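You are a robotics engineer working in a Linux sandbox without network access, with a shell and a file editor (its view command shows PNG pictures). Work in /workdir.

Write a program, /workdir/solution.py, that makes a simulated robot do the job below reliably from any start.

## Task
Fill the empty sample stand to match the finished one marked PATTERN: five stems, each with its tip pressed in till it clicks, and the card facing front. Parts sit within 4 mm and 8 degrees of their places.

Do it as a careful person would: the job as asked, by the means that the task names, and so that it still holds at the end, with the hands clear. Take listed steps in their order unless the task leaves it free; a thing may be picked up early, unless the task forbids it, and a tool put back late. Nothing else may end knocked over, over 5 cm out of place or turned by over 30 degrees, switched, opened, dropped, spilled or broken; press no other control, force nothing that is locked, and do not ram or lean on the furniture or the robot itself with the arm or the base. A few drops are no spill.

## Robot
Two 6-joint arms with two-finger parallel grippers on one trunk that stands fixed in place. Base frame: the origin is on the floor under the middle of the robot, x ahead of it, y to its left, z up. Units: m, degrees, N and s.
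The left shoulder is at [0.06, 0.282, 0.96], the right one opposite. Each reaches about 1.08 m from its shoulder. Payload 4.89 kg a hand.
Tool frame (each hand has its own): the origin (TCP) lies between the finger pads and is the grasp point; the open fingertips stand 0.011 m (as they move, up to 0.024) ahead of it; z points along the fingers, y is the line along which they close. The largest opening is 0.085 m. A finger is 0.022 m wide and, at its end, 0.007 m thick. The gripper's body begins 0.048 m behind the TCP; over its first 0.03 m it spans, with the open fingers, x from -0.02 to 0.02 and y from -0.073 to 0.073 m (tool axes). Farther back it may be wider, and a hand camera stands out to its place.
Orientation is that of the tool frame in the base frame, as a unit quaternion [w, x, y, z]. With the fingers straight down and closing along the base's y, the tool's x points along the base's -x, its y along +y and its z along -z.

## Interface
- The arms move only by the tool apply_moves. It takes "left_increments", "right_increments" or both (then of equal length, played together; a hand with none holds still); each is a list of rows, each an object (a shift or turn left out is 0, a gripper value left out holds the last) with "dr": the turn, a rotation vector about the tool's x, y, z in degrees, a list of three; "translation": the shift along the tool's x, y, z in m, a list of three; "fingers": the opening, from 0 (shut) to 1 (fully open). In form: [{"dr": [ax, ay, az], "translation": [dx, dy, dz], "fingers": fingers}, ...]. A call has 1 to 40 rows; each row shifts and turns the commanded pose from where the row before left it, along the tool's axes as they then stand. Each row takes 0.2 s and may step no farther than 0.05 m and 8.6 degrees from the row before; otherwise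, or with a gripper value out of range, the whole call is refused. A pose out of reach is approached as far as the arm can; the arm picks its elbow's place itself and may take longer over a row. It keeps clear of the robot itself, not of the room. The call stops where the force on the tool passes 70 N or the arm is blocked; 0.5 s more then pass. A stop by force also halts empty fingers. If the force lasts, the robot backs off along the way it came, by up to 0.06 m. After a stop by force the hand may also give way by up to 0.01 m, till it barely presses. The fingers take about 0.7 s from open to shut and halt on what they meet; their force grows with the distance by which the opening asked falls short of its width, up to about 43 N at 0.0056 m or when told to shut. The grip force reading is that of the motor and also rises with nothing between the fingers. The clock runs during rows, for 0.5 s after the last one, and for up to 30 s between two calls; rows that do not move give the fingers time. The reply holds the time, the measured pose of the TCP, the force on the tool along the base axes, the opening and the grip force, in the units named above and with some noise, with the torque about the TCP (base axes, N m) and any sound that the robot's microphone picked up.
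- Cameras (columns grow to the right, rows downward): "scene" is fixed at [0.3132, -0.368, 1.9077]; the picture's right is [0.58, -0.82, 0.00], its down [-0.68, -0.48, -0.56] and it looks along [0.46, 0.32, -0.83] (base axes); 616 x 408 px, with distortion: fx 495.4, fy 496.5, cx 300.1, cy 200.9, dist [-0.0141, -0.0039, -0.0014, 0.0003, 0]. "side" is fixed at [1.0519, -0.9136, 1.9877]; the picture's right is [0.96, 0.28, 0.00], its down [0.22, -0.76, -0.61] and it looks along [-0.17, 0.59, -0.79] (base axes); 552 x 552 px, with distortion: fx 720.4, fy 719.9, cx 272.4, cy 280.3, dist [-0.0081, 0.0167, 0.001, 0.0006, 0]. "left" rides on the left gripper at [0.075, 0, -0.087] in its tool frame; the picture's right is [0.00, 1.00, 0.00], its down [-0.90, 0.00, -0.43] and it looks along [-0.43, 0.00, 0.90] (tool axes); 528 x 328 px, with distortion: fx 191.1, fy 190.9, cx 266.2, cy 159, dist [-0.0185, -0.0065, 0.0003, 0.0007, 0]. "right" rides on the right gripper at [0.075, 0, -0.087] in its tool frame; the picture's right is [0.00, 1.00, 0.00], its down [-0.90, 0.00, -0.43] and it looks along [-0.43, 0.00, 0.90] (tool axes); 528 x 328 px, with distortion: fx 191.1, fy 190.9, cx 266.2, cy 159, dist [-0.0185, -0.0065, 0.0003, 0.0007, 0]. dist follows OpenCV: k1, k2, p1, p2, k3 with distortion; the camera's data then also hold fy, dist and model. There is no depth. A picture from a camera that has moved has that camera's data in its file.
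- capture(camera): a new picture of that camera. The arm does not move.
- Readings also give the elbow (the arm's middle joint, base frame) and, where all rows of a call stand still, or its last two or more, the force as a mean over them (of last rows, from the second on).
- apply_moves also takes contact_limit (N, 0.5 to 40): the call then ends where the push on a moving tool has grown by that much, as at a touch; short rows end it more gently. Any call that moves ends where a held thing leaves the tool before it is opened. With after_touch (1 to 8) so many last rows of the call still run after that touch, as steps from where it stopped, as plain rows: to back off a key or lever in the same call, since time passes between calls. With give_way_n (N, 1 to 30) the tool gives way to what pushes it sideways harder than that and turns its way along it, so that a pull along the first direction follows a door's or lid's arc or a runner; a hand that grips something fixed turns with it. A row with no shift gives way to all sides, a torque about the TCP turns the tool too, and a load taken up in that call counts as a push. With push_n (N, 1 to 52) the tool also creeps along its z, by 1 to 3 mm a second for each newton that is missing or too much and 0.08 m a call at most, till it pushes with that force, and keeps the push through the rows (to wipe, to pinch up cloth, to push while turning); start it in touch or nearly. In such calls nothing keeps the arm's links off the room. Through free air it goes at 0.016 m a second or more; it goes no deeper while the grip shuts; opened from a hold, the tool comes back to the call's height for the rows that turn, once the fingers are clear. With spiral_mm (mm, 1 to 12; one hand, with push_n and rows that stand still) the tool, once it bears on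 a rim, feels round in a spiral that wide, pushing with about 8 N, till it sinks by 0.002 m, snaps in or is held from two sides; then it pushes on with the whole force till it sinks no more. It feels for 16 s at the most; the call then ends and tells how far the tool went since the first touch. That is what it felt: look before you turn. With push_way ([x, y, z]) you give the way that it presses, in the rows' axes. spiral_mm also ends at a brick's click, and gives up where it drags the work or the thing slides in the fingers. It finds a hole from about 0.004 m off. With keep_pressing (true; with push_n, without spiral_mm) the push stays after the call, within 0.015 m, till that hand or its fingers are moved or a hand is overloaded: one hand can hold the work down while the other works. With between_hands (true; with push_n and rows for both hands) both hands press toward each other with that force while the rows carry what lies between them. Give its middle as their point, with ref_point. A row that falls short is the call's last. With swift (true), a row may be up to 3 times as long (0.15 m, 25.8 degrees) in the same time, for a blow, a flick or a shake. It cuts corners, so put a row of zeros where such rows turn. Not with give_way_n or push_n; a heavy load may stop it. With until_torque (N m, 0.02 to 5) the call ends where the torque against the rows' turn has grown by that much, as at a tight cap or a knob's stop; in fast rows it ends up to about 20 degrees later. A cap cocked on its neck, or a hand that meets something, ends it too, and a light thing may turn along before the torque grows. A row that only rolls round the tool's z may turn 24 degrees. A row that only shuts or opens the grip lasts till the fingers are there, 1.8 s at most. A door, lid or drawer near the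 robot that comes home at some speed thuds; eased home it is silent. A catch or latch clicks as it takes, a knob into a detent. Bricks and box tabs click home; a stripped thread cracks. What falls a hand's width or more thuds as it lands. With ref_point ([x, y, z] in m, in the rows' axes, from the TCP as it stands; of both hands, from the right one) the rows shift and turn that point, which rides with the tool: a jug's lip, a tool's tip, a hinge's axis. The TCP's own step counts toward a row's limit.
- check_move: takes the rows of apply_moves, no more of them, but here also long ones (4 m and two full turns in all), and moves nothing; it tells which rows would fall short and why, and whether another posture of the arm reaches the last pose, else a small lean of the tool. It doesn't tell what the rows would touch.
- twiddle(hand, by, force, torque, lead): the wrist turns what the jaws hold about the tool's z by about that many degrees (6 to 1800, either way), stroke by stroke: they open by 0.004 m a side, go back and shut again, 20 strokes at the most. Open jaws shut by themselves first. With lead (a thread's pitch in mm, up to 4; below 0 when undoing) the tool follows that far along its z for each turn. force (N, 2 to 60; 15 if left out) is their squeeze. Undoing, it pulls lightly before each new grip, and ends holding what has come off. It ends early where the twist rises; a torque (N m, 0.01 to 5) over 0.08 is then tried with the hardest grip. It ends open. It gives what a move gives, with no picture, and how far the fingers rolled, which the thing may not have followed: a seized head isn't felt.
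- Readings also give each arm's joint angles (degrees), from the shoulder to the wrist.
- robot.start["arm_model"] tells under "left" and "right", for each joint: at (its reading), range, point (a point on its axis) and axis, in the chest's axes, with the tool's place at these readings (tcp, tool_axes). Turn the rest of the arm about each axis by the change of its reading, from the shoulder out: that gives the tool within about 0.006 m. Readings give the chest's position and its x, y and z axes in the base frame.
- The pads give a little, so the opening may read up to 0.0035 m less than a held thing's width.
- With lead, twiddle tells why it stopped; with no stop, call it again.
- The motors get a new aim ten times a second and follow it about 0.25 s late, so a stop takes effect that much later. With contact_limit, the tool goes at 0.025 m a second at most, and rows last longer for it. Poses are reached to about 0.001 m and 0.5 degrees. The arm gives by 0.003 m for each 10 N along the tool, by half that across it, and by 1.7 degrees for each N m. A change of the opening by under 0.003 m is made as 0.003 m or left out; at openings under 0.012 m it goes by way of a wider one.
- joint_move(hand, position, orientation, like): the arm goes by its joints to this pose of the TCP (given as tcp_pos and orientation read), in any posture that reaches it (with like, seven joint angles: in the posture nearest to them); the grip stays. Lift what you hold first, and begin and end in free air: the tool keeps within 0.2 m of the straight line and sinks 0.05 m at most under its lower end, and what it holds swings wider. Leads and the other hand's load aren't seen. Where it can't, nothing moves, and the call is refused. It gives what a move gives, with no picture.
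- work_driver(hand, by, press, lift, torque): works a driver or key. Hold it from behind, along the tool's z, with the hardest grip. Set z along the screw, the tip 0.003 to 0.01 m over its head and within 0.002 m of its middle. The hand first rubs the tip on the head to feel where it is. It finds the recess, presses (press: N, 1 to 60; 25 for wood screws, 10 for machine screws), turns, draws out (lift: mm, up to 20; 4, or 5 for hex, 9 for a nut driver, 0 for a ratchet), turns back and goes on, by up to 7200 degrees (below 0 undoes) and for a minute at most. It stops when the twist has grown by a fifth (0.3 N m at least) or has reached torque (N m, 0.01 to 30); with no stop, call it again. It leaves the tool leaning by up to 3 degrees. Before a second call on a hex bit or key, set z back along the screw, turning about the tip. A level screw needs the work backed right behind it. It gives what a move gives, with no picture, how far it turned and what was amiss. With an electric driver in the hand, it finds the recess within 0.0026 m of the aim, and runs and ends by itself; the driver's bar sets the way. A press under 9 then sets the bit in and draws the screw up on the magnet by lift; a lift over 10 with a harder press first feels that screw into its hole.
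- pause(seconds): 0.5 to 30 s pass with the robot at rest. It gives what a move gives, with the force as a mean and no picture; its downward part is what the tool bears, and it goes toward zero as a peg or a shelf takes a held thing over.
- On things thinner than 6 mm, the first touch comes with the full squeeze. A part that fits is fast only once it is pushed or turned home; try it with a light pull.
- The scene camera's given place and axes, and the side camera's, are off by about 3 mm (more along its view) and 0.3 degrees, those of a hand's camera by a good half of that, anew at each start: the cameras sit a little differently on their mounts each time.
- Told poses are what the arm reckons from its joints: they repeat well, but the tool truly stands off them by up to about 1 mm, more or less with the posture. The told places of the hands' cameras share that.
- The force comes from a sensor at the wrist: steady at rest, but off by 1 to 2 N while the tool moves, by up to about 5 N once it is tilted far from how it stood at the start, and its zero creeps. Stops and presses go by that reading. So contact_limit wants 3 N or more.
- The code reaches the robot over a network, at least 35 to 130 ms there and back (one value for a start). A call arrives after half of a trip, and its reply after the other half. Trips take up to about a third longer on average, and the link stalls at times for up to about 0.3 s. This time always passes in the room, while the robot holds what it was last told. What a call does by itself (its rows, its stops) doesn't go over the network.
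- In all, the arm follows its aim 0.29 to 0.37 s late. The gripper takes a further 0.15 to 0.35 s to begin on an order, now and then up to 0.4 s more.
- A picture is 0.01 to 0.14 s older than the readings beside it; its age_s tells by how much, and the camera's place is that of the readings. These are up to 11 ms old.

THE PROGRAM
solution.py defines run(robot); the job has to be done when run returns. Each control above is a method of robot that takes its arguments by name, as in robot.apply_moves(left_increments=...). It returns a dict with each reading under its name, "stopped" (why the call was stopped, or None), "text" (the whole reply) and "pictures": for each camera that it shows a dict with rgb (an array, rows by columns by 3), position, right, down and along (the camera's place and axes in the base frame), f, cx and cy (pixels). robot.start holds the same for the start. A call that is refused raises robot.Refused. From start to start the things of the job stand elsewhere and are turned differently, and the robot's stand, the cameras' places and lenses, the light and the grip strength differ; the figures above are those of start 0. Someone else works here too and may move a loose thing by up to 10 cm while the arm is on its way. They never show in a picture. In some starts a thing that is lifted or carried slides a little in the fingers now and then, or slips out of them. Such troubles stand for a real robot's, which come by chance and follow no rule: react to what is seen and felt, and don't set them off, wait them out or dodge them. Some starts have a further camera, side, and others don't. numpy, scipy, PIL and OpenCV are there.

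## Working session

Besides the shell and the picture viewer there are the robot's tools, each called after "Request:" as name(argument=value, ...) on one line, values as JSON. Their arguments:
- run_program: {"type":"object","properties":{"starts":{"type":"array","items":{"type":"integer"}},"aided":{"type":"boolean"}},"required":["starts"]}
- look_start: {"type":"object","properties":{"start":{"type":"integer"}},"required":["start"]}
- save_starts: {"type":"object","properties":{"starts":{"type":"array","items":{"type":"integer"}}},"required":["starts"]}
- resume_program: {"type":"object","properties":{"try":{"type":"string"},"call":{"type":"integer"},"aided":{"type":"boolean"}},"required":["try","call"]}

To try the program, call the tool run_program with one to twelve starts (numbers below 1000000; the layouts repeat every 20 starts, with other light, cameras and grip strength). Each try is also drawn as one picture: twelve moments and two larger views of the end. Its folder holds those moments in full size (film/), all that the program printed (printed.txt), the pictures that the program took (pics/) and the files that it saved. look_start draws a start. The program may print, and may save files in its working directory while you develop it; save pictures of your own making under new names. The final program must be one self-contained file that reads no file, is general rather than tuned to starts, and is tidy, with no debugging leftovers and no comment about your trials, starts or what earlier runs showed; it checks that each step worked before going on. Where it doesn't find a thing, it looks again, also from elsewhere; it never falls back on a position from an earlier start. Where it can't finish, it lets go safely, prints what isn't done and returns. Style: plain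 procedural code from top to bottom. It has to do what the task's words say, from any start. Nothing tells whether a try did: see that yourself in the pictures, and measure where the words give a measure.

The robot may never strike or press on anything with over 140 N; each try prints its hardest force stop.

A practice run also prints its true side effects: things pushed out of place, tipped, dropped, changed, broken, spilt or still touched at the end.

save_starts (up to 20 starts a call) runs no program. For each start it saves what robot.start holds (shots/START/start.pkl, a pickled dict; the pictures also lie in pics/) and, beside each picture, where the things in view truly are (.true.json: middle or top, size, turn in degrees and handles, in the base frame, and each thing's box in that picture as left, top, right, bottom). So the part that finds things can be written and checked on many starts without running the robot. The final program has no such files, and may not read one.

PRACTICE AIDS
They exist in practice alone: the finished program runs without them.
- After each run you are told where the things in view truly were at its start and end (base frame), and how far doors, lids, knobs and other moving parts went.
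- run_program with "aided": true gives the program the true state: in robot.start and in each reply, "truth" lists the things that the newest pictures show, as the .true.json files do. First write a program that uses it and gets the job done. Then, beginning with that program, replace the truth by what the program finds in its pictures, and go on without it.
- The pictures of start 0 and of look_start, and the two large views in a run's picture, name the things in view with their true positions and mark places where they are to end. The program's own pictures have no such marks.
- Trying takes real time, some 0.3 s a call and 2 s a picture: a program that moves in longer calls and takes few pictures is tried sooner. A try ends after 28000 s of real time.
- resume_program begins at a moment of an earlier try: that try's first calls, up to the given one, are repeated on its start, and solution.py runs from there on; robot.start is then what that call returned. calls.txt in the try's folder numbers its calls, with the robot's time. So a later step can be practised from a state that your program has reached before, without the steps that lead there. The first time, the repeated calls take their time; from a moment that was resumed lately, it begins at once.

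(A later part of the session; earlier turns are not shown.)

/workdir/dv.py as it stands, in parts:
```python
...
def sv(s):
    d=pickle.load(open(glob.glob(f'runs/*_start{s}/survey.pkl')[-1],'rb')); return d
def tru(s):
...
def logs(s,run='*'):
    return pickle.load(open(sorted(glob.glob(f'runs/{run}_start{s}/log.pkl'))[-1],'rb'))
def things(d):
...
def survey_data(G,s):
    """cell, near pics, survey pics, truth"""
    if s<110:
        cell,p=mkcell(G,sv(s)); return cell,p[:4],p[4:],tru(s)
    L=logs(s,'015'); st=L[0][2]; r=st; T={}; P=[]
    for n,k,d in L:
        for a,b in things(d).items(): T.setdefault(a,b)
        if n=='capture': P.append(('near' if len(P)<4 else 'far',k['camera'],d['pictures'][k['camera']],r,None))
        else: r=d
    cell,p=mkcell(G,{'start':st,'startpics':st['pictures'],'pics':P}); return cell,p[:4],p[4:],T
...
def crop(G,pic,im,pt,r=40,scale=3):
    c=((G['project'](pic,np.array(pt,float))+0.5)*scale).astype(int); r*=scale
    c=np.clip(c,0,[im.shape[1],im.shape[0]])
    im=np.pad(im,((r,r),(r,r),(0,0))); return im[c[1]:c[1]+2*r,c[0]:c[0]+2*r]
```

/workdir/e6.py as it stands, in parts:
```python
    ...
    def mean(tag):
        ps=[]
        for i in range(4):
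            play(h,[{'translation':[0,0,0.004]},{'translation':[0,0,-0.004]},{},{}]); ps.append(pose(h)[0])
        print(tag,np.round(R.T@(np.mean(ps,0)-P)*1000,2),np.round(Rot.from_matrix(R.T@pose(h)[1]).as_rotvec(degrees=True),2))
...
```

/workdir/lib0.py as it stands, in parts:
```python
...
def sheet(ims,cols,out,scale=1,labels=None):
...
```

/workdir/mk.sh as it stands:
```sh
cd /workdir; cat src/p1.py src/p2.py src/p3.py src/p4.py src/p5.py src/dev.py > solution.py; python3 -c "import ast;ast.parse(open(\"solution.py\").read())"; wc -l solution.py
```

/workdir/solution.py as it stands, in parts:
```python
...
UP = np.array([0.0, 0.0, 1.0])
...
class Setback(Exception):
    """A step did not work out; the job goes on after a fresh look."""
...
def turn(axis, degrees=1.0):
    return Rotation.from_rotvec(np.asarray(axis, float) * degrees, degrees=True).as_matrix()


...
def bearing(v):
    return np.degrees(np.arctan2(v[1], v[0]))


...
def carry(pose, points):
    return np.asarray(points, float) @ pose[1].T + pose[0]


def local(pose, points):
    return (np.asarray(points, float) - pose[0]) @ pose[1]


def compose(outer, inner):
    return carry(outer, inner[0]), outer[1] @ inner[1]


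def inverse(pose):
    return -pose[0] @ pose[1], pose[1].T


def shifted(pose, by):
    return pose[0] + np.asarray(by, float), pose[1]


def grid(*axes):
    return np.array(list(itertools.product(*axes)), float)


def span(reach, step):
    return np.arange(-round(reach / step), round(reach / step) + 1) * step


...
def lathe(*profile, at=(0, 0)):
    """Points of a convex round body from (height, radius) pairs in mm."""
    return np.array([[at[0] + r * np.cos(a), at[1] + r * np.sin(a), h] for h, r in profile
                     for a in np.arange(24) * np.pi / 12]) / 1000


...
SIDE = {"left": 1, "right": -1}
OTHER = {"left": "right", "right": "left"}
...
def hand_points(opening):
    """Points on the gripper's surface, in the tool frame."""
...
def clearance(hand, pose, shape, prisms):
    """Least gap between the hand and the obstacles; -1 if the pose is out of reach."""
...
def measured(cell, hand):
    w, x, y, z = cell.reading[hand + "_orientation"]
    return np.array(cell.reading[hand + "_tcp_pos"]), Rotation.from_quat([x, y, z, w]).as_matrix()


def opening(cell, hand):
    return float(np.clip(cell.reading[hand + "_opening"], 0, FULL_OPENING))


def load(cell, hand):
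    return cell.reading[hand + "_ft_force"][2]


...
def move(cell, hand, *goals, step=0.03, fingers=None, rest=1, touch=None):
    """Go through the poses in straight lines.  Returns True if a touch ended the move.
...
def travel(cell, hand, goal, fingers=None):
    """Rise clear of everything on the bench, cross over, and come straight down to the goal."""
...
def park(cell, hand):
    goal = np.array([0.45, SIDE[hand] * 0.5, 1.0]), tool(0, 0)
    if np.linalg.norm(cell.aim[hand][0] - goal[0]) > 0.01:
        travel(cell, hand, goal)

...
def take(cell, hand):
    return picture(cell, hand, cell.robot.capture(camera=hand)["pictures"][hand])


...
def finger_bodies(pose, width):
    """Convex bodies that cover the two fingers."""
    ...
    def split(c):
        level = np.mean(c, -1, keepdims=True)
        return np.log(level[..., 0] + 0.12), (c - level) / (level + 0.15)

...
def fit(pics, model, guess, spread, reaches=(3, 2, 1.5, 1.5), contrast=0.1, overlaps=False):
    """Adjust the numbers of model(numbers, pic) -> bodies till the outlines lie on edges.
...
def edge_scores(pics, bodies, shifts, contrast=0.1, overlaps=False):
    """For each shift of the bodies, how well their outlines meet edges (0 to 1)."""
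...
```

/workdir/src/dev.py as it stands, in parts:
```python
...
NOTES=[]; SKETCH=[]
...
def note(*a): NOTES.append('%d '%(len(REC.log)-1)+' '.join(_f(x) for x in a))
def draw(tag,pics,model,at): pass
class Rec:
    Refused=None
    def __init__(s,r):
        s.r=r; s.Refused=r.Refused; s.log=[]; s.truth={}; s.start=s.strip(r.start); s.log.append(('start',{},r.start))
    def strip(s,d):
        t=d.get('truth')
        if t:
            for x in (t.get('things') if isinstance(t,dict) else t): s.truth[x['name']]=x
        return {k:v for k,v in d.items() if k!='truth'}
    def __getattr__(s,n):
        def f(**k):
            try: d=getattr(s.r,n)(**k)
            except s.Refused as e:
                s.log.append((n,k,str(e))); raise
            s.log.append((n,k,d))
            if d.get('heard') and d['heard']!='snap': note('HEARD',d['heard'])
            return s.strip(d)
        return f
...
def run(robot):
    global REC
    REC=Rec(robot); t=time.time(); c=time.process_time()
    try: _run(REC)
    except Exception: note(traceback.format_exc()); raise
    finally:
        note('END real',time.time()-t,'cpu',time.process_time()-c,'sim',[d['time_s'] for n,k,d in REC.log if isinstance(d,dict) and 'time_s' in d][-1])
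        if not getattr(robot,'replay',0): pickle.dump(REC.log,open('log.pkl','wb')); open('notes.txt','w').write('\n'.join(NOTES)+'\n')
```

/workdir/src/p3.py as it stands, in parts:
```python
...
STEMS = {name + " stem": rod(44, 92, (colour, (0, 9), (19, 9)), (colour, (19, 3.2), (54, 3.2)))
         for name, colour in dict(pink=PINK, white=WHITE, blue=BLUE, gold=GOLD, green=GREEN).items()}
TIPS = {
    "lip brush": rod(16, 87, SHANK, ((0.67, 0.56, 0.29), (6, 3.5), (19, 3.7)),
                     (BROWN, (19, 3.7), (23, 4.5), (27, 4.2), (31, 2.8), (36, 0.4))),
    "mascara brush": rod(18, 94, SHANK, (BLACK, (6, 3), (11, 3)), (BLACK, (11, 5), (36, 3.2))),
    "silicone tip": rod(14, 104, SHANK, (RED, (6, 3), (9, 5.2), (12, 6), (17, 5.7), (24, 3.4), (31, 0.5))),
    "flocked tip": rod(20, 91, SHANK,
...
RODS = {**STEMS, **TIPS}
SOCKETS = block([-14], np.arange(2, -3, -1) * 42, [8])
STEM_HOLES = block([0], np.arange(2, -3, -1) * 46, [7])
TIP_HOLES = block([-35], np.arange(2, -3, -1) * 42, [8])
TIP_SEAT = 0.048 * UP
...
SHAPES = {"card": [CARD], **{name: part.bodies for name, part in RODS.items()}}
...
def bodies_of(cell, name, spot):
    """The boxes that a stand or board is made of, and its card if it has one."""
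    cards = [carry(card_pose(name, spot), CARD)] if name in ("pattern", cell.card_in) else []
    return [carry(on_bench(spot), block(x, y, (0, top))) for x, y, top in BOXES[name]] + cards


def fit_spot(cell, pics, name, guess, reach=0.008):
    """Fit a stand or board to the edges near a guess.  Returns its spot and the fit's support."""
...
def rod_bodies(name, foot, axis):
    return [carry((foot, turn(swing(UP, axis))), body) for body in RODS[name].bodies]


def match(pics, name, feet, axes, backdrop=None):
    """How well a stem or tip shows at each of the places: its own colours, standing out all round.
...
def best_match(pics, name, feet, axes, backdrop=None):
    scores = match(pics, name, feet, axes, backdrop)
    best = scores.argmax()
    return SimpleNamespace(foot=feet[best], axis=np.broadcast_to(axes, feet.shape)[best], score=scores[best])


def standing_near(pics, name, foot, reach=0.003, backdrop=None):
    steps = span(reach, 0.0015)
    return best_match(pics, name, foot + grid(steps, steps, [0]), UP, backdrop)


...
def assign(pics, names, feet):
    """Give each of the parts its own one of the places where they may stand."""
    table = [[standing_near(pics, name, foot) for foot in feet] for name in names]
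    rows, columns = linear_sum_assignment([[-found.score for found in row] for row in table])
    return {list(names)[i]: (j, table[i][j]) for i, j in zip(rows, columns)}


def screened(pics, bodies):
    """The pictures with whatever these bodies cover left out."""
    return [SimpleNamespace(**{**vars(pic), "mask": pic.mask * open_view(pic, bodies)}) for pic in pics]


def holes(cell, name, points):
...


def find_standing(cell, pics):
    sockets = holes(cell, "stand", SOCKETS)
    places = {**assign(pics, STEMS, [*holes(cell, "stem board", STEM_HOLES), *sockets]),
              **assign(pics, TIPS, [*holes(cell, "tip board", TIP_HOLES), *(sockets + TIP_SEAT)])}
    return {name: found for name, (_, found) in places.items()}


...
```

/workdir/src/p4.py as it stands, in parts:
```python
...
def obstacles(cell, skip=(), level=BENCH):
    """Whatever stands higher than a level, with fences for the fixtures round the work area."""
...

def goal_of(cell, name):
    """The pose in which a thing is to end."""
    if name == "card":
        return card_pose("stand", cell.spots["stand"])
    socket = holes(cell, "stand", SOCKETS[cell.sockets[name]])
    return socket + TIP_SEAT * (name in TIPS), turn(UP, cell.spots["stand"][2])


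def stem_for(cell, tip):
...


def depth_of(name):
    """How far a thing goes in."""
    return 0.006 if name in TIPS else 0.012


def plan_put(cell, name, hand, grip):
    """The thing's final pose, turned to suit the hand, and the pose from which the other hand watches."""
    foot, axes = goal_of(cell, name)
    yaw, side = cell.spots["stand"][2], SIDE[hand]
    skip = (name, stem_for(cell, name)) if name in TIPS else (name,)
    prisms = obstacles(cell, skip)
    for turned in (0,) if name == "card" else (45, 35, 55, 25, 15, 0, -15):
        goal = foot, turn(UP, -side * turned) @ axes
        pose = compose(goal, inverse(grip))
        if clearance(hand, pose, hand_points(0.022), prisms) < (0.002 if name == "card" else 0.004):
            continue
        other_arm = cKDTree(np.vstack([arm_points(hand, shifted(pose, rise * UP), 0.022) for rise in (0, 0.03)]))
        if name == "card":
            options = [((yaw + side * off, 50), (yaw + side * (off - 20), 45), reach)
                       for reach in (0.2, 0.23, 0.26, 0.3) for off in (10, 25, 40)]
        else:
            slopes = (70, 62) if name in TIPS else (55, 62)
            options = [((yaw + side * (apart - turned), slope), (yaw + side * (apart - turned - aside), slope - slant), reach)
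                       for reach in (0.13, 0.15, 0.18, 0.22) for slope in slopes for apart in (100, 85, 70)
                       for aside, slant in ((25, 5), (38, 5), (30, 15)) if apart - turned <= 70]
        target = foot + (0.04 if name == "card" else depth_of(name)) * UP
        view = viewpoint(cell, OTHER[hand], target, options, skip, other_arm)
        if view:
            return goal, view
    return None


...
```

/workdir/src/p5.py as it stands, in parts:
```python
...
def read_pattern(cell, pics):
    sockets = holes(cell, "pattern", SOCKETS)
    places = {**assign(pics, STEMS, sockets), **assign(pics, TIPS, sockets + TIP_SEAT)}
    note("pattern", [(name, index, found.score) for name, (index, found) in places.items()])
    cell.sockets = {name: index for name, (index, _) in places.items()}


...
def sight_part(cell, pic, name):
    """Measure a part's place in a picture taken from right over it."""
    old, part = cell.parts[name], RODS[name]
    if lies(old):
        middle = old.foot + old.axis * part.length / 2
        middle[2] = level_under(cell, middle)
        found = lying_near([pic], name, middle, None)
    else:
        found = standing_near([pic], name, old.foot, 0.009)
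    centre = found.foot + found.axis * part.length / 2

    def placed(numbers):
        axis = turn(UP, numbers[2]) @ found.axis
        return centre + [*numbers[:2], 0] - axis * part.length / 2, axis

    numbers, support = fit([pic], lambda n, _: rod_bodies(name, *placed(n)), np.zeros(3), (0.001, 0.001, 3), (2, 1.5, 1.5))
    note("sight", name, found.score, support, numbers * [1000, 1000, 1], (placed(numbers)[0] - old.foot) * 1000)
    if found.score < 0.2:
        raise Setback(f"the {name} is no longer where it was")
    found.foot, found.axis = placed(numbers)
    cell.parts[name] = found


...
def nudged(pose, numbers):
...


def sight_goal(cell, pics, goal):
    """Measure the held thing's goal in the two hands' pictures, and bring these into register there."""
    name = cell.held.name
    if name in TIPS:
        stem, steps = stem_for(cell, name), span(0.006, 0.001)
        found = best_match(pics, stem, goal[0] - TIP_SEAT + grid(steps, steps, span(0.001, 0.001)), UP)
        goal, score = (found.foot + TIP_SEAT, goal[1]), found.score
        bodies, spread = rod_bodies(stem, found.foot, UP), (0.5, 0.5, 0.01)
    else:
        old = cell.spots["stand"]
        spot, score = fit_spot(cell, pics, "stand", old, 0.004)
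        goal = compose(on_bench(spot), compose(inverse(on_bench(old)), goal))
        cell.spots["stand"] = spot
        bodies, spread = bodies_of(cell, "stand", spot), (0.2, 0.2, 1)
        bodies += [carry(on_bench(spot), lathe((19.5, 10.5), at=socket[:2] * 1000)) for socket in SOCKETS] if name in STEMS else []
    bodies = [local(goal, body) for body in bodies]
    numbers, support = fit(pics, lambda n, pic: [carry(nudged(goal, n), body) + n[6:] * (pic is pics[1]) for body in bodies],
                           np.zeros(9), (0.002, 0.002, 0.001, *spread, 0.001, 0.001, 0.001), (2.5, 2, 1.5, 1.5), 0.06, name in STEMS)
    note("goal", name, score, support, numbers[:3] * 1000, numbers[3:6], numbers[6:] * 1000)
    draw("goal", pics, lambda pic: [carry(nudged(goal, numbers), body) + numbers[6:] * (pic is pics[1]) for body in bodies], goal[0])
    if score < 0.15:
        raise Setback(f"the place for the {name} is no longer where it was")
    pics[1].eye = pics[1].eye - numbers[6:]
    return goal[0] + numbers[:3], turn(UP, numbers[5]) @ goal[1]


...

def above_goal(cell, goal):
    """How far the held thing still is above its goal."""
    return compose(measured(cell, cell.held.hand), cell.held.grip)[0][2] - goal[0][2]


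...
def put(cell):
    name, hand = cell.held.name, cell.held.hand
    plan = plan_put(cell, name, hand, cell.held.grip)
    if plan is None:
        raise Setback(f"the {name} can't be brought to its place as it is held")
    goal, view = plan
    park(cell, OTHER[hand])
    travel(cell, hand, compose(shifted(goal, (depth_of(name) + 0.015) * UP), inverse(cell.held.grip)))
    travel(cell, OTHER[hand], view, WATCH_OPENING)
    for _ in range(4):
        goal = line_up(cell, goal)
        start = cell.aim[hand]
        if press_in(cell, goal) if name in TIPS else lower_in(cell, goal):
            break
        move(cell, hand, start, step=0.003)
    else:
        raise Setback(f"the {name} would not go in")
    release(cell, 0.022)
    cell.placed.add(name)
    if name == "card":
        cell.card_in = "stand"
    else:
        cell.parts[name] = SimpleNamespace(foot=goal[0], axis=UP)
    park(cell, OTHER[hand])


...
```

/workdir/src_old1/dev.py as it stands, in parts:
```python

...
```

View /workdir/v/a.png

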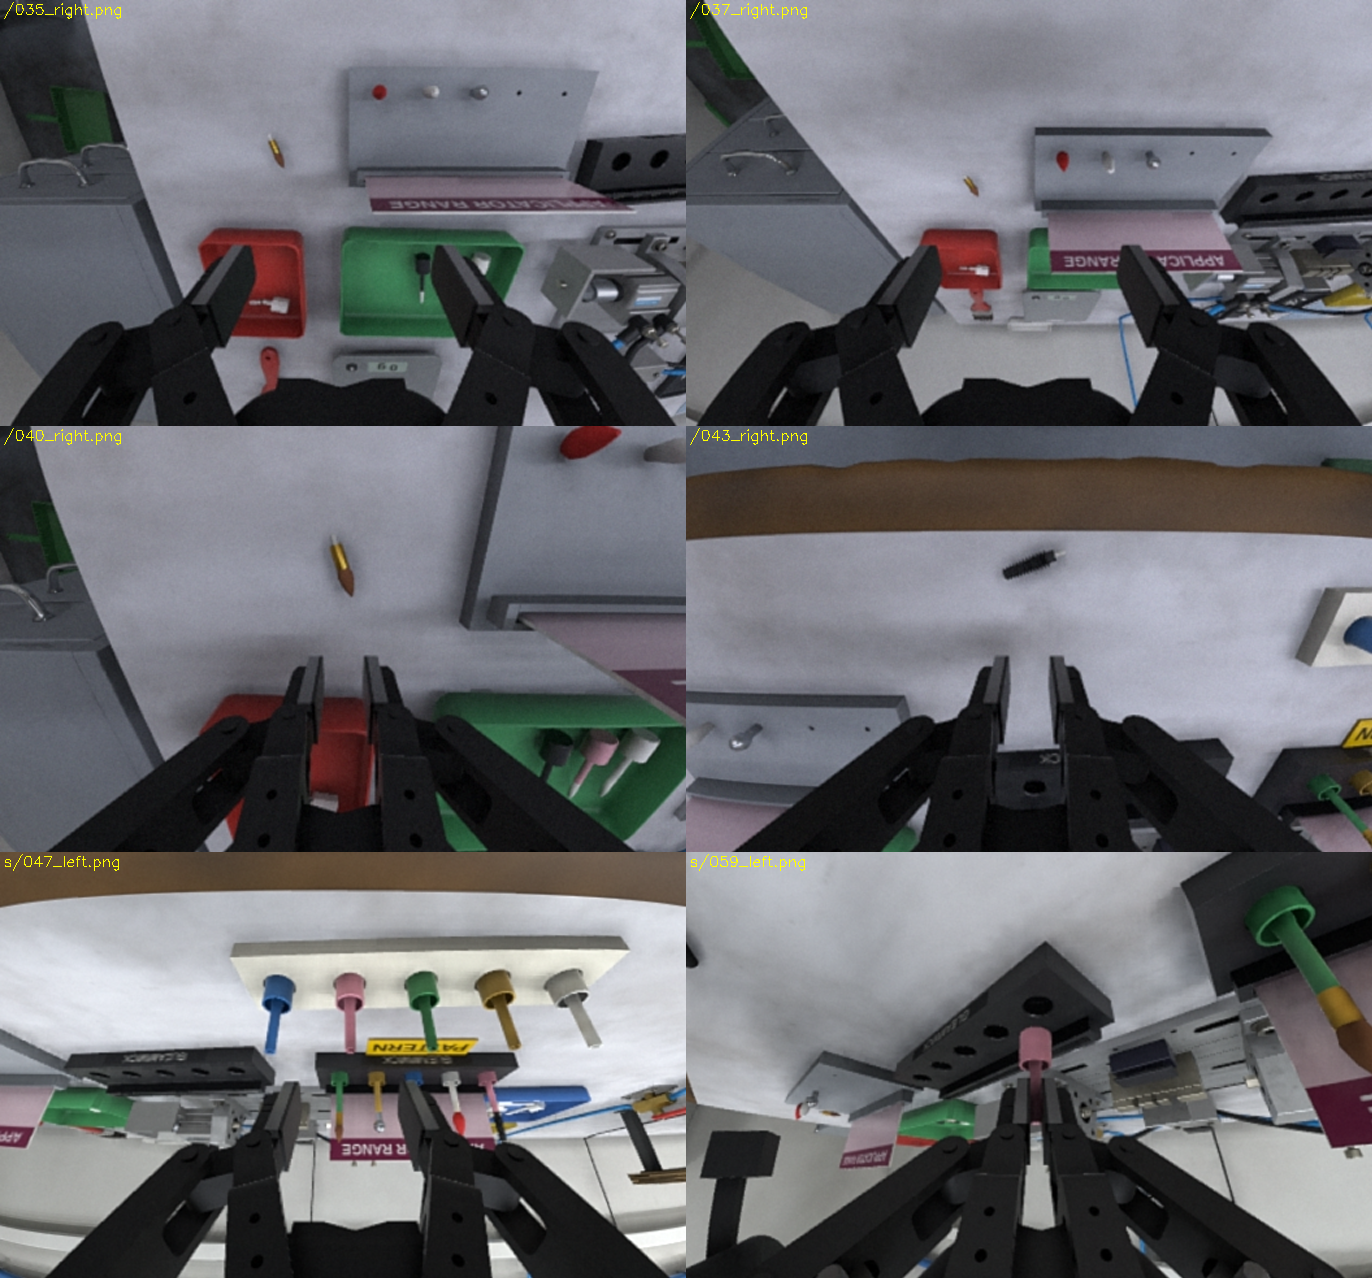

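```bash
cd /workdir && python3 - <<'E'
s=open('src/dev.py').read()
s=s.replace("pickle.dump(REC.log,open('log.pkl','wb'))","pickle.dump([(n,k,slim(d)) for n,k,d in REC.log],open('log.pkl','wb'))")
s=s.replace("class Rec:","""LIMIT=62
def slim(d):
    if not isinstance(d,dict): return d
    return {**d,'text':d.get('text','')[-300:],'pictures':{c:{k:v for k,v in p.items() if k!='rgb'} for c,p in (d.get('pictures') or {}).items()}}
class Enough(BaseException): pass
class Rec:""")
s=s.replace("            try: d=getattr","            if len(s.log)>LIMIT: raise Enough\n            try: d=getattr")
s=s.replace("    except Exception: note","    except Enough: pass\n    except Exception: note")
open('src/dev.py','w').write(s)
E
sh mk.sh; cat > rp.py <<'E'
"""replay a logged run offline"""
from dv import *
import os,sys
np.set_printoptions(precision=3,suppress=True,linewidth=200)
def folder(s):
    return s if isinstance(s,str) and '_' in s and os.path.isdir(s) else sorted(glob.glob(f'runs/*_start{s}'))[-1]
def loadlog(s):
    d=folder(s); L=pickle.load(open(d+'/log.pkl','rb'))
    fs=[f for f in sorted(glob.glob(d+'/pics/*.png'),key=lambda f:int(os.path.basename(f).split('_')[0])) if not os.path.basename(f).startswith('000_')]
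    i=0
    for n,k,r in L:
        if not isinstance(r,dict): continue
        for c,p in r['pictures'].items():
            if n=='start': f=d+f'/pics/000_{c}.png'
            else: f=fs[i]; i+=1; assert c in f,(f,c)
            p['rgb']=cv2.imread(f)[...,::-1].copy(); p['file']=f
    return L
class Stop(BaseException): pass
class Fake:
    replay=1
    class Refused(Exception): pass
    def __init__(s,L,upto=1e9): s.L=L; s.i=0; s.start=L[0][2]; s.upto=upto
    def __getattr__(s,n):
        def f(**k):
            s.i+=1
            if s.i>=min(len(s.L),s.upto) or s.L[s.i][0]!=n or set(s.L[s.i][1])!=set(k): print('replay stops at',s.i); raise Stop
            if isinstance(s.L[s.i][2],str): raise s.Refused(s.L[s.i][2])
            return s.L[s.i][2]
        return f
def replay(s,upto=1e9,code=None,patch=None):
    G={}; exec(compile(code or open(folder(s)+'/solution.py').read(),'sol','exec'),G); G['LIMIT']=1e9; S=G['SKETCH']
    def dr(tag,pics,model,at):
        for p in pics:
            im=draw(G,p,model(p),scale=4); big=cv2.resize(p.mask,None,fx=4,fy=4,interpolation=cv2.INTER_NEAREST)
            im[...,2]=np.where(big>0.5,im[...,2],np.maximum(im[...,2],70))
            S.append((len(G['REC'].log)-1,tag,crop(G,p,im,at+0.008*G['UP'],40,4)))
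    G['draw']=dr
    if patch: patch(G)
    try: G['run'](Fake(loadlog(s),upto))
    except Stop: pass
    return G
def show(G,sel=lambda i,t:True,cols=4,n=16):
    S=[x for x in G['SKETCH'] if sel(x[0],x[1])][:n]
    sheet([x[2][::-1,::-1] for x in S],cols,'v/a.png',1,['%d %s'%x[:2] for x in S])
E
```

```text
1433 solution.py
```

Request:
run_program(starts=[122], aided=true)

```text
start 122: the program ran to its end; ended at 113 s after 62 calls; force stops 0; side effects: stem pink is still touched; picture: runs/017_start122/film.png
truly, at the start (base frame, m): empty sample stand middle [0.699, -0.033, 0.765], turned -85.0 degrees; header card middle [0.706, -0.28, 0.808], turned -90.0 degrees; pink sample stem middle [0.553, 0.172, 0.784], turned -88.0 degrees; white sample stem middle [0.548, 0.311, 0.784], turned -88.0 degrees; blue sample stem middle [0.554, 0.126, 0.784], turned -88.0 degrees; gold sample stem middle [0.549, 0.264, 0.784], turned -88.0 degrees; green sample stem middle [0.551, 0.218, 0.784], turned -88.0 degrees; mascara brush middle [0.517, -0.076, 0.754], turned -149.0 degrees; silicone tip middle [0.631, -0.364, 0.773], turned -90.0 degrees; large flocked tip middle [0.631, -0.322, 0.774], turned -90.0 degrees; steel ball tip middle [0.631, -0.28, 0.771], turned -90.0 degrees; lip brush middle [0.686, -0.463, 0.754], turned -78.0 degrees; stem board middle [0.551, 0.218, 0.756], turned -88.0 degrees; pattern stand middle [0.69, 0.247, 0.803], turned -90.0 degrees; tip board middle [0.666, -0.28, 0.765], turned -90.0 degrees; right press trigger middle [0.798, 0.073, 0.785], slid to -0.0 (shut 0.0, open 0.003)
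truly, at the end (base frame, m): empty sample stand middle [0.699, -0.033, 0.765], turned -85.0 degrees; header card middle [0.706, -0.28, 0.808], turned -90.0 degrees; pink sample stem middle [0.681, 0.049, 0.799], turned -129.0 degrees; white sample stem middle [0.548, 0.311, 0.784], turned -88.0 degrees; blue sample stem middle [0.554, 0.126, 0.784], turned -88.0 degrees; gold sample stem middle [0.549, 0.264, 0.784], turned -88.0 degrees; green sample stem middle [0.551, 0.218, 0.784], turned -88.0 degrees; mascara brush middle [0.517, -0.076, 0.754], turned -149.0 degrees; silicone tip middle [0.631, -0.364, 0.773], turned -90.0 degrees; large flocked tip middle [0.631, -0.322, 0.774], turned -90.0 degrees; steel ball tip middle [0.631, -0.28, 0.771], turned -90.0 degrees; lip brush middle [0.686, -0.463, 0.754], turned -78.0 degrees; right press trigger middle [0.798, 0.073, 0.785], slid to -0.0 (shut 0.0, open 0.003); staking pin middle [0.835, 0.005, 0.796], slid to -0.0 (shut 0.0, open 0.006); staking pin middle [0.835, 0.139, 0.796], slid to -0.0 (shut 0.0, open 0.006); pattern stand middle [0.69, 0.247, 0.803], turned -90.0 degrees
truly, parts that move: right press trigger slides from 0 (shut) to 3 (open) mm: -0 at the start, -0 to -0 on the way, -0 at the end; staking pin slides from 0 (shut) to 6 (open) mm: -0 at the start, -0 to -0 on the way, -0 at the end
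```

```bash
cd /workdir; cut -c1-260 runs/017_start122/notes.txt; python3 -c "
from rp import *
G=replay(122); show(G)"
```

```text
cut: runs/017_start122/notes.txt: No such file or directory
Traceback (most recent call last):
  File "<string>", line 3, in <module>
    G=replay(122); show(G)
  File "/workdir/rp.py", line 39, in replay
    try: G['run'](Fake(loadlog(s),upto))
                       ~~~~~~~^^^
  File "/workdir/rp.py", line 8, in loadlog
    d=folder(s); L=pickle.load(open(d+'/log.pkl','rb'))
                               ~~~~^^^^^^^^^^^^^^^^^^^
FileNotFoundError: [Errno 2] No such file or directory: 'runs/017_start122/log.pkl'
```

View /workdir/v/a.png

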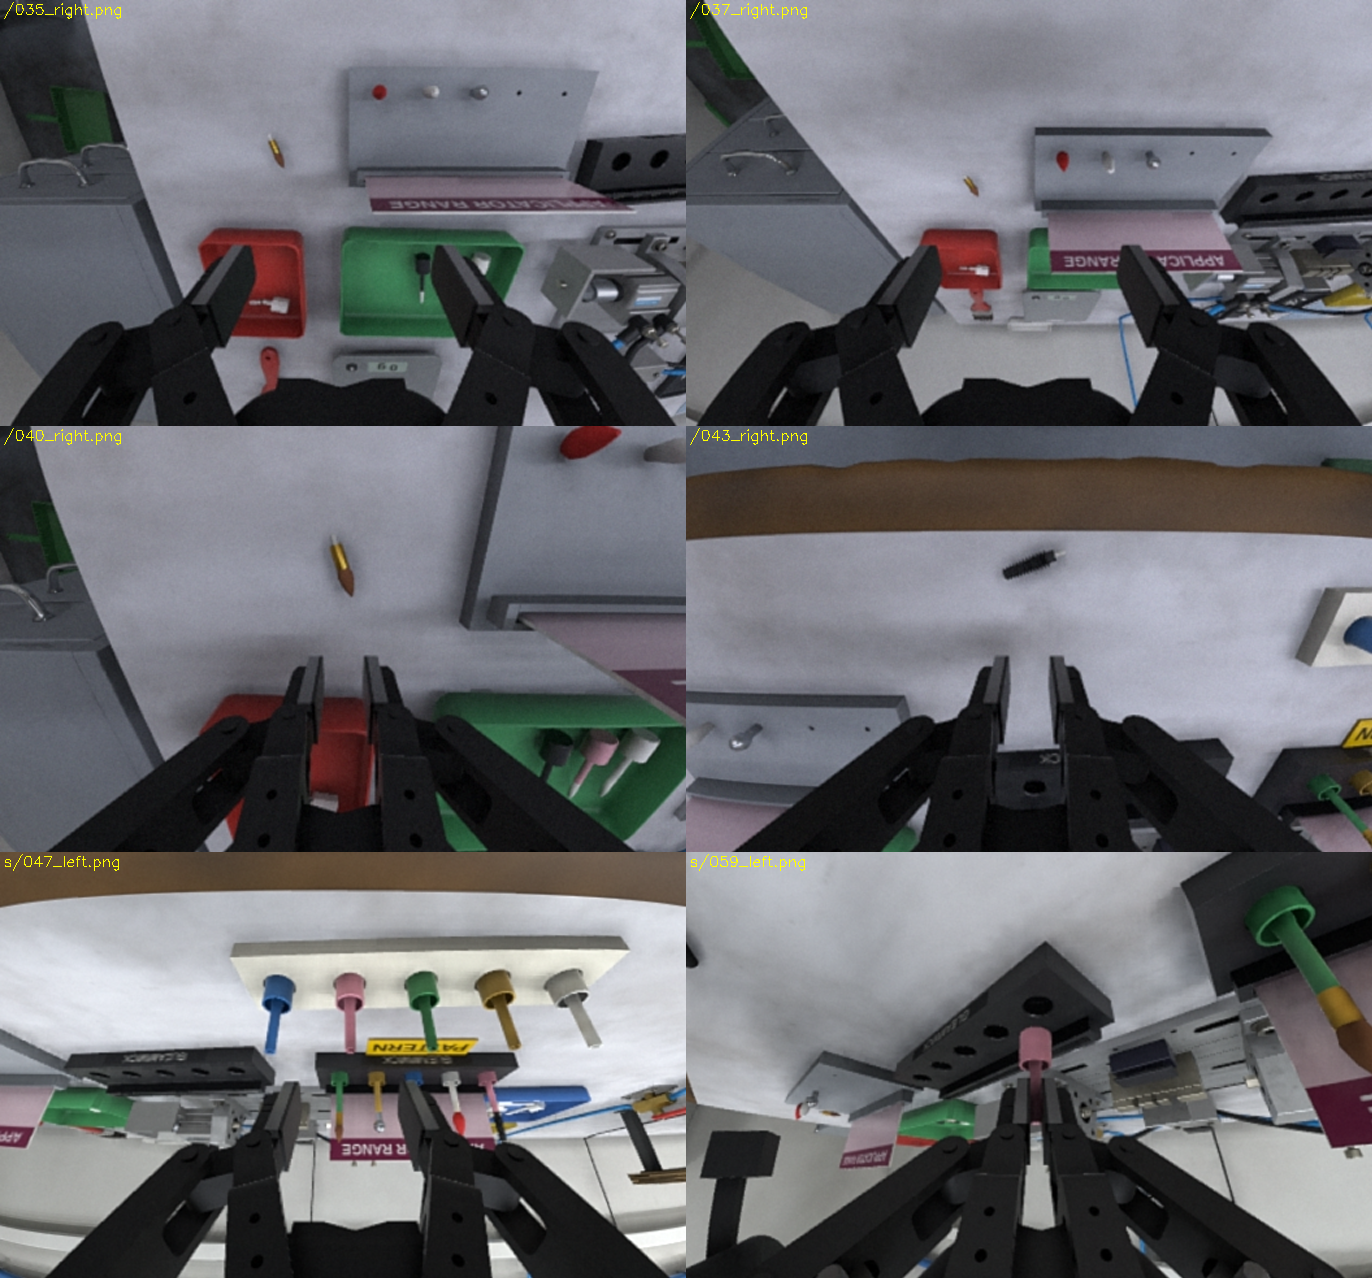

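```bash
cd /workdir && sed -i "s/if not getattr(robot,'replay',0):/if type(robot).__name__!='Fake':/" src/dev.py && sh mk.sh
```

```text
1433 solution.py
```

Request:
run_program(starts=[122], aided=true)

```text
start 122: the program ran to its end; ended at 127 s after 62 calls; force stops 0; side effects: stem pink is still touched; picture: runs/018_start122/film.png
truly, at the start (base frame, m): empty sample stand middle [0.699, -0.033, 0.765], turned -85.0 degrees; header card middle [0.706, -0.28, 0.808], turned -90.0 degrees; pink sample stem middle [0.553, 0.172, 0.784], turned -88.0 degrees; white sample stem middle [0.548, 0.311, 0.784], turned -88.0 degrees; blue sample stem middle [0.554, 0.126, 0.784], turned -88.0 degrees; gold sample stem middle [0.549, 0.264, 0.784], turned -88.0 degrees; green sample stem middle [0.551, 0.218, 0.784], turned -88.0 degrees; mascara brush middle [0.517, -0.076, 0.754], turned -149.0 degrees; silicone tip middle [0.631, -0.364, 0.773], turned -90.0 degrees; large flocked tip middle [0.631, -0.322, 0.774], turned -90.0 degrees; steel ball tip middle [0.631, -0.28, 0.771], turned -90.0 degrees; lip brush middle [0.686, -0.463, 0.754], turned -78.0 degrees; stem board middle [0.551, 0.218, 0.756], turned -88.0 degrees; pattern stand middle [0.69, 0.247, 0.803], turned -90.0 degrees; tip board middle [0.666, -0.28, 0.765], turned -90.0 degrees; right press trigger middle [0.798, 0.073, 0.785], slid to -0.0 (shut 0.0, open 0.003)
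truly, at the end (base frame, m): empty sample stand middle [0.7, -0.033, 0.765], turned -85.0 degrees; header card middle [0.706, -0.28, 0.808], turned -90.0 degrees; pink sample stem middle [0.561, 0.027, 0.946], turned -88.0 degrees; white sample stem middle [0.548, 0.311, 0.784], turned -88.0 degrees; blue sample stem middle [0.554, 0.126, 0.784], turned -88.0 degrees; gold sample stem middle [0.549, 0.264, 0.784], turned -88.0 degrees; green sample stem middle [0.551, 0.218, 0.784], turned -88.0 degrees; mascara brush middle [0.517, -0.076, 0.754], turned -149.0 degrees; silicone tip middle [0.631, -0.364, 0.773], turned -90.0 degrees; large flocked tip middle [0.631, -0.322, 0.774], turned -90.0 degrees; steel ball tip middle [0.631, -0.28, 0.771], turned -90.0 degrees; lip brush middle [0.686, -0.463, 0.754], turned -78.0 degrees; stem board middle [0.551, 0.218, 0.756], turned -88.0 degrees; right press trigger middle [0.798, 0.073, 0.785], slid to -0.0 (shut 0.0, open 0.003); pattern stand middle [0.69, 0.247, 0.803], turned -90.0 degrees; tip board middle [0.666, -0.28, 0.765], turned -90.0 degrees
truly, parts that move: right press trigger slides from 0 (shut) to 3 (open) mm: -0 at the start, -0 to -0 on the way, -0 at the end; staking pin slides from 0 (shut) to 6 (open) mm: -0 at the start, -0 to -0 on the way, -0 at the end
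Setback: the left hand's move was cut short: stopped in row 4 (left hand): the arm was blocked (forearm on something outside); the commanded pose is now the measured one
```

```bash
cd /workdir; cut -c1-260 runs/018_start122/notes.txt; python3 -c "
from rp import *
G=replay(122); show(G)"
```

```text
11 first pattern [0.704 0.244 0.000] 1.9
11 first stand [0.704 -0.040 3.0] 0.645
11 first tip board [0.692 -0.284 0.000] 0.462
11 first stem board [0.548 0.216 3.0] 1.0
29 spot pattern [0.704 0.246 0.106] 2.0 0.741
29 spot stand [0.698 -0.034 4.5] 0.729 0.809
29 spot tip board [0.663 -0.280 0.056] 0.777 0.510
29 spot stem board [0.549 0.217 2.1] 1.2 0.884
29 standing [[pink stem 0.562] [white stem 0.629] [blue stem 0.608] [gold stem 0.614] [green stem 0.639] [lip brush 0.023] [mascara brush 0.101] [silicone tip 0.694] [flocked tip 0.431] [steel ball tip 0.394]]
29 pattern [[pink stem 0 0.405] [white stem 1 0.485] [blue stem 2 0.500] [gold stem 3 0.496] [green stem 4 0.575] [lip brush 4 0.557] [mascara brush 0 0.428] [silicone tip 1 0.780] [flocked tip 2 0.805] [steel ball tip 3 0.438]]
31 loose lip brush 0.630 [0.684 -0.463 0.750] None [[lip brush 0.560] [mascara brush 0.071]]
33 loose mascara brush 0.290 [0.522 -0.095 0.750] None [[mascara brush 0.697]]
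36 sight pink stem 0.800 0.537 [-0.250 0.057 0.000] [-6.3 0.057 0.000]
39 pick pink stem left False -0.241
40 width 0.006
45 goal pink stem 0.538 0.533 [0.614 -0.478 -1.0] [-0.047 -0.238 -0.014] [-0.660 0.920 0.710]
45 held pink stem 0.210 16 0.319 [0.584 0.345 0.484] [0.123 -2.0 -0.000] [5.8 0.641 -13.1]
45 error [10.1 -7.8 -19.0] 14.5
48 goal pink stem 0.516 0.547 [0.053 -1.4 -1.5] [-0.181 0.338 0.266] [0.286 1.5 1.1]
48 held pink stem 0.089 0 0.398 [0.088 -0.023 -0.437] [0.959 -0.844 -0.000] [-3.9 -0.020 0.893]
48 error [-0.613 1.1 -3.8] 1.2
51 goal pink stem 0.532 0.506 [1.1 -1.0 -1.3] [-0.136 0.242 -0.234] [-0.207 2.0 0.968]
51 held pink stem 0.083 16 0.374 [0.171 -0.036 0.115] [-0.118 -0.603 0.000] [2.0 0.089 -4.3]
51 error [3.3 -4.6 -6.2] 15.1
52 SETBACK the left hand's move was cut short: stopped in row 4 (left hand): the arm was blocked (forearm on something outside); the commanded pose is now the measured one
62 END real 56.2 cpu 10.3 sim 127.2
Setback: the left hand's move was cut short: stopped in row 4 (left hand): the arm was blocked (forearm on something outside); the commanded pose is now the measured one
replay stops at 63
```

View /workdir/v/a.png

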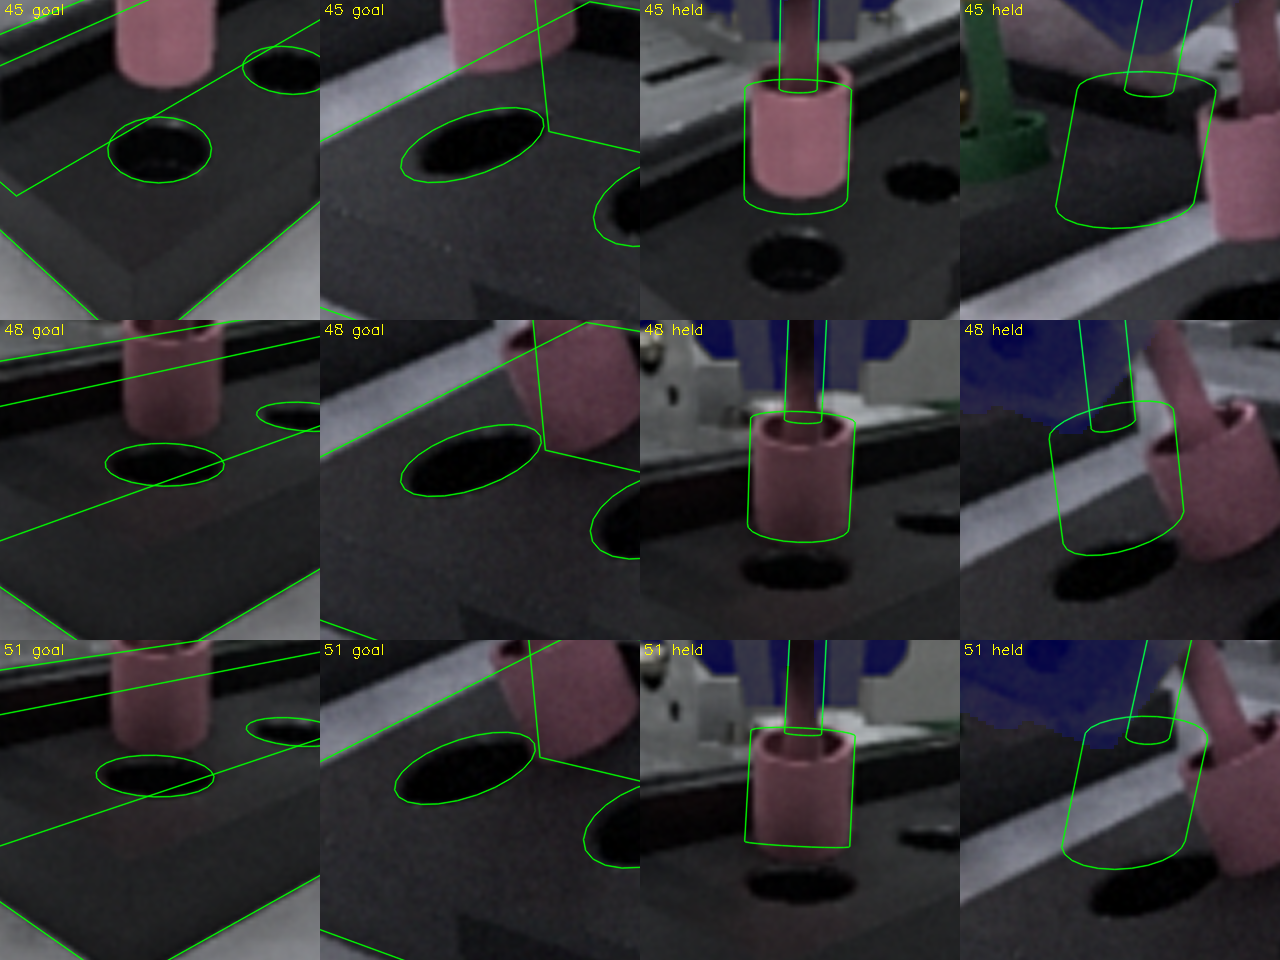

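```bash
cd /workdir && python3 - <<'E'
s=open('src/p3.py').read()
s=s.replace('''    return {list(names)[i]: (j, table[i][j]) for i, j in zip(rows, columns)}''','''    return {list(names)[i]: SimpleNamespace(index=j, foot=feet[j], axis=UP, score=table[i][j].score)
            for i, j in zip(rows, columns)}''')
s=s.replace('''    places = {**assign(pics, STEMS, [*holes(cell, "stem board", STEM_HOLES), *sockets]),
              **assign(pics, TIPS, [*holes(cell, "tip board", TIP_HOLES), *(sockets + TIP_SEAT)])}
    return {name: found for name, (_, found) in places.items()}''','''    return {**assign(pics, STEMS, [*holes(cell, "stem board", STEM_HOLES), *sockets]),
            **assign(pics, TIPS, [*holes(cell, "tip board", TIP_HOLES), *(sockets + TIP_SEAT)])}''')
open('src/p3.py','w').write(s)
s=open('src/p4.py').read()
s=s.replace('''def goal_of(cell, name):
    """The pose in which a thing is to end."""''','''def goal_of(cell, name, turned=0):
    """The pose in which a thing is to end; stems and tips may be turned about their axes."""''')
s=s.replace('''turn(UP, cell.spots["stand"][2])
''','''turn(UP, cell.spots["stand"][2] + turned)
''')
s=s.replace('''    """The thing's final pose, turned to suit the hand, and the pose from which the other hand watches."""
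    foot, axes = goal_of(cell, name)
    yaw, side = cell.spots["stand"][2], SIDE[hand]
    skip = (name, stem_for(cell, name)) if name in TIPS else (name,)
''','''    """How the thing is turned to suit the hand, and the pose from which the other hand watches."""
    yaw, side = cell.spots["stand"][2], SIDE[hand]
    skip = partners(cell, name)
''')
s=s.replace('''        goal = foot, turn(UP, -side * turned) @ axes
''','''        goal = goal_of(cell, name, -side * turned)
''').replace("target = foot + (0.04","target = goal[0] + (0.04").replace("return goal, view","return -side * turned, view")
s=s.replace('''def depth_of''','''def partners(cell, name):
    return (name, stem_for(cell, name)) if name in TIPS else (name,)


def depth_of''')
open('src/p4.py','w').write(s)
s=open('src/p5.py').read()
s=s.replace("[(name, index, found.score) for name, (index, found) in places.items()]","[(name, found.index, found.score) for name, found in places.items()]")
s=s.replace("{name: index for name, (index, _) in places.items()}","{name: found.index for name, found in places.items()}")
s=s.replace('''        found = standing_near([pic], name, old.foot, 0.009)
''','''        shifts = grid(span(0.0015, 0.0015), span(0.008, 0.0005), [0]) @ turn(UP, bearing(old.foot - pic.eye)).T
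        found = best_match([pic], name, old.foot + shifts, UP)
''')
a=s.index('def sight_goal'); b=s.index('def above_goal')
s=s[:a]+'''def sight_goal(cell, pics, turned):
    """Measure the held thing's goal in the two hands' pictures, and bring these into register there."""
    name = cell.held.name
    if name in TIPS:
        (seat, axes), stem, steps = goal_of(cell, name, turned), stem_for(cell, name), span(0.005, 0.001)
        feet = seat - TIP_SEAT + grid(steps, steps, [0])
        scores = np.sqrt(np.prod([match([pic], stem, feet, UP) for pic in pics], 0))
        goal, score = (feet[scores.argmax()] + TIP_SEAT, axes), scores.max()
        bodies, spread = rod_bodies(stem, feet[scores.argmax()], UP), (0.5, 0.5, 0.01)
    else:
        cell.spots["stand"], score = fit_spot(cell, pics, "stand", cell.spots["stand"], 0.004)
        goal, spread = goal_of(cell, name, turned), (0.2, 0.2, 1)
        bodies = bodies_of(cell, "stand", cell.spots["stand"])
        if name in STEMS:
            bodies += [holes(cell, "stand", lathe((18.8, 9.9), at=socket[:2] * 1000)) for socket in SOCKETS]
    bodies = [local(goal, body) for body in bodies]
    numbers, support = fit(pics, lambda n, pic: [carry(nudged(goal, n), body) + n[6:] * (pic is pics[1]) for body in bodies],
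                           np.zeros(9), (0.002, 0.002, 0.001, *spread, 0.001, 0.001, 0.001), (2.5, 2, 1.5, 1.5), 0.06, name in STEMS)
    note("goal", name, score, support, numbers[:3] * 1000, numbers[3:6], numbers[6:] * 1000)
    draw("goal", pics, lambda pic: [carry(nudged(goal, numbers), body) + numbers[6:] * (pic is pics[1]) for body in bodies], goal[0])
    if score < 0.15:
        raise Setback(f"the place for the {name} is no longer where it was")
    pics[1].eye = pics[1].eye - numbers[6:]
    return goal[0] + numbers[:3], turn(UP, numbers[5]) @ goal[1]


def sight_held(cell, pics):
    """Measure the held thing's pose in the two hands' pictures."""
    name, hand_pose = cell.held.name, pics[0].pose
    pose = compose(hand_pose, cell.held.grip)
    fingers = finger_bodies(hand_pose, opening(cell, cell.held.hand))
    side = np.sign(local(hand_pose, pics[1].eye)[1])
    near = [body for body in fingers if side * local(hand_pose, body)[:, 1].mean() > -0.002]
    pics = [pics[0], *screened(pics[1:], near)]
    pads_centre, closing = carry(hand_pose, [0, 0, 0.019]), hand_pose[1][:, 1]
    shifts = grid(span(0.007, 0.001), [0], span(0.007, 0.001)) @ turn(UP, bearing(closing) - 90).T
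    shifts -= np.outer(shifts @ closing, closing)
    trials = []
    for angle in span(20, 4):
        swung = turn(closing, angle)
        trial = pads_centre + swung @ (pose[0] - pads_centre), swung @ pose[1]
        bodies = [carry(trial, body) for body in SHAPES[name]]
        scores = edge_scores(pics[1:], bodies, shifts) + 0.5 * edge_scores(pics[:1], bodies, shifts)
        if name in RODS:
            scores += match(pics[1:], name, trial[0] + shifts, trial[1][:, 2])
        scores -= 5 * np.linalg.norm(shifts, axis=1) + 0.003 * abs(angle)
        trials.append((scores.max(), angle, shifted(trial, shifts[scores.argmax()])))
    score, angle, pose = max(trials)
    spread = (0.001, 0.001, 0.001, 2, 2, 1 if name == "card" else 0.01)
    numbers, support = fit(pics, lambda n, _: [carry(nudged(pose, n), body) for body in SHAPES[name]], np.zeros(6), spread, (2.5, 2, 1.5, 1.5))
    grip = compose(inverse(hand_pose), nudged(pose, numbers))
    note("held", name, score, angle, support, numbers[:3] * 1000, numbers[3:], (grip[0] - cell.held.grip[0]) * 1000)
    draw("held", pics, lambda pic: [carry(nudged(pose, numbers), body) for body in SHAPES[name]], pose[0])
    cell.held.grip = grip
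    return nudged(pose, numbers)


def line_up(cell, turned):
    """Bring the held thing to hang just over its goal.  Returns the goal as it was measured."""
    name, hand = cell.held.name, cell.held.hand
    for _ in range(4):
        pics = [take(cell, hand), take(cell, OTHER[hand])]
        goal = sight_goal(cell, pics, turned)
        now, wanted = sight_held(cell, pics), shifted(goal, (depth_of(name) + 0.004) * UP)
        correction, error = compose(wanted, inverse(now)), wanted[0] - now[0]
        lean = np.degrees(Rotation.from_matrix(correction[1]).magnitude())
        note("error", error * 1000, lean)
        if np.hypot(*error[:2]) < 0.0004 and abs(error[2]) < 0.002 and lean < (0.6 if name == "card" else 2):
            break
        aim = compose(correction, cell.aim[hand])
        if clearance(hand, aim, hand_points(0.01), obstacles(cell, partners(cell, name))) < 0:
            raise Setback(f"the {name} has turned too far in the fingers")
        move(cell, hand, shifted(aim, 0.004 * UP), aim, step=0.01, rest=2)
    return goal


'''+s[b:]
s=s.replace('''    goal, view = plan
    park(cell, OTHER[hand])
    travel(cell, hand, compose(shifted(goal, (depth_of(name) + 0.015) * UP), inverse(cell.held.grip)))''','''    turned, view = plan
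    park(cell, OTHER[hand])
    travel(cell, hand, compose(shifted(goal_of(cell, name, turned), (depth_of(name) + 0.012) * UP), inverse(cell.held.grip)))''')
s=s.replace("goal = line_up(cell, goal)","goal = line_up(cell, turned)")
open('src/p5.py','w').write(s)
s=open('src/dev.py').read()
s=s.replace("LIMIT=62","LIMIT=700; SETBACKS=1")
s=s.replace("def draw(","""_note=note
def note(*a):
    _note(*a)
    if a[0]=='SETBACK' and sum('SETBACK' in n for n in NOTES)>=SETBACKS: raise Enough
def draw(""")
open('src/dev.py','w').write(s)
E
sh mk.sh; python3 -c "
from rp import *
G=replay(122,code=open('solution.py').read()); print(*G['NOTES'][12:],sep='\n'); show(G)"
```

```text
1446 solution.py
Setback: the left hand's move was cut short: stopped in row 4 (left hand): the arm was blocked (forearm on something outside); the commanded pose is now the measured one
36 sight pink stem 0.703 0.764 [0.849 0.168 0.000] [0.849 0.168 0.000]
39 pick pink stem left False -0.241
40 width 0.006
45 goal pink stem 0.538 0.641 [0.733 -0.515 -1.1] [-0.139 0.458 -0.174] [0.801 1.2 0.934]
45 held pink stem 1.4 0 0.722 [0.095 0.320 -0.379] [0.110 -0.943 0.000] [-5.2 0.313 4.5]
45 error [-4.4 5.1 -12.0] 0.967
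48 goal pink stem 0.516 0.601 [-0.675 -1.0 -0.858] [-0.148 0.497 0.394] [1.1 0.943 0.496]
48 held pink stem 1.4 0 0.683 [0.023 -0.349 0.248] [-0.017 0.830 -0.000] [0.272 -0.251 -0.740]
48 error [-14.2 13.4 2.1] 14.6
51 goal pink stem 0.532 0.593 [0.306 -0.880 -0.841] [-0.129 0.551 0.097] [0.619 1.6 0.761]
51 held pink stem 1.4 0 0.679 [-0.582 -0.122 -0.279] [-0.559 0.402 -0.000] [-0.151 -0.451 0.687]
51 error [-13.9 12.9 2.2] 15.3
52 SETBACK the left hand's move was cut short: stopped in row 4 (left hand): the arm was blocked (forearm on something outside); the commanded pose is now the measured one
52 END real 10.2 cpu 10.4 sim 105.9
```

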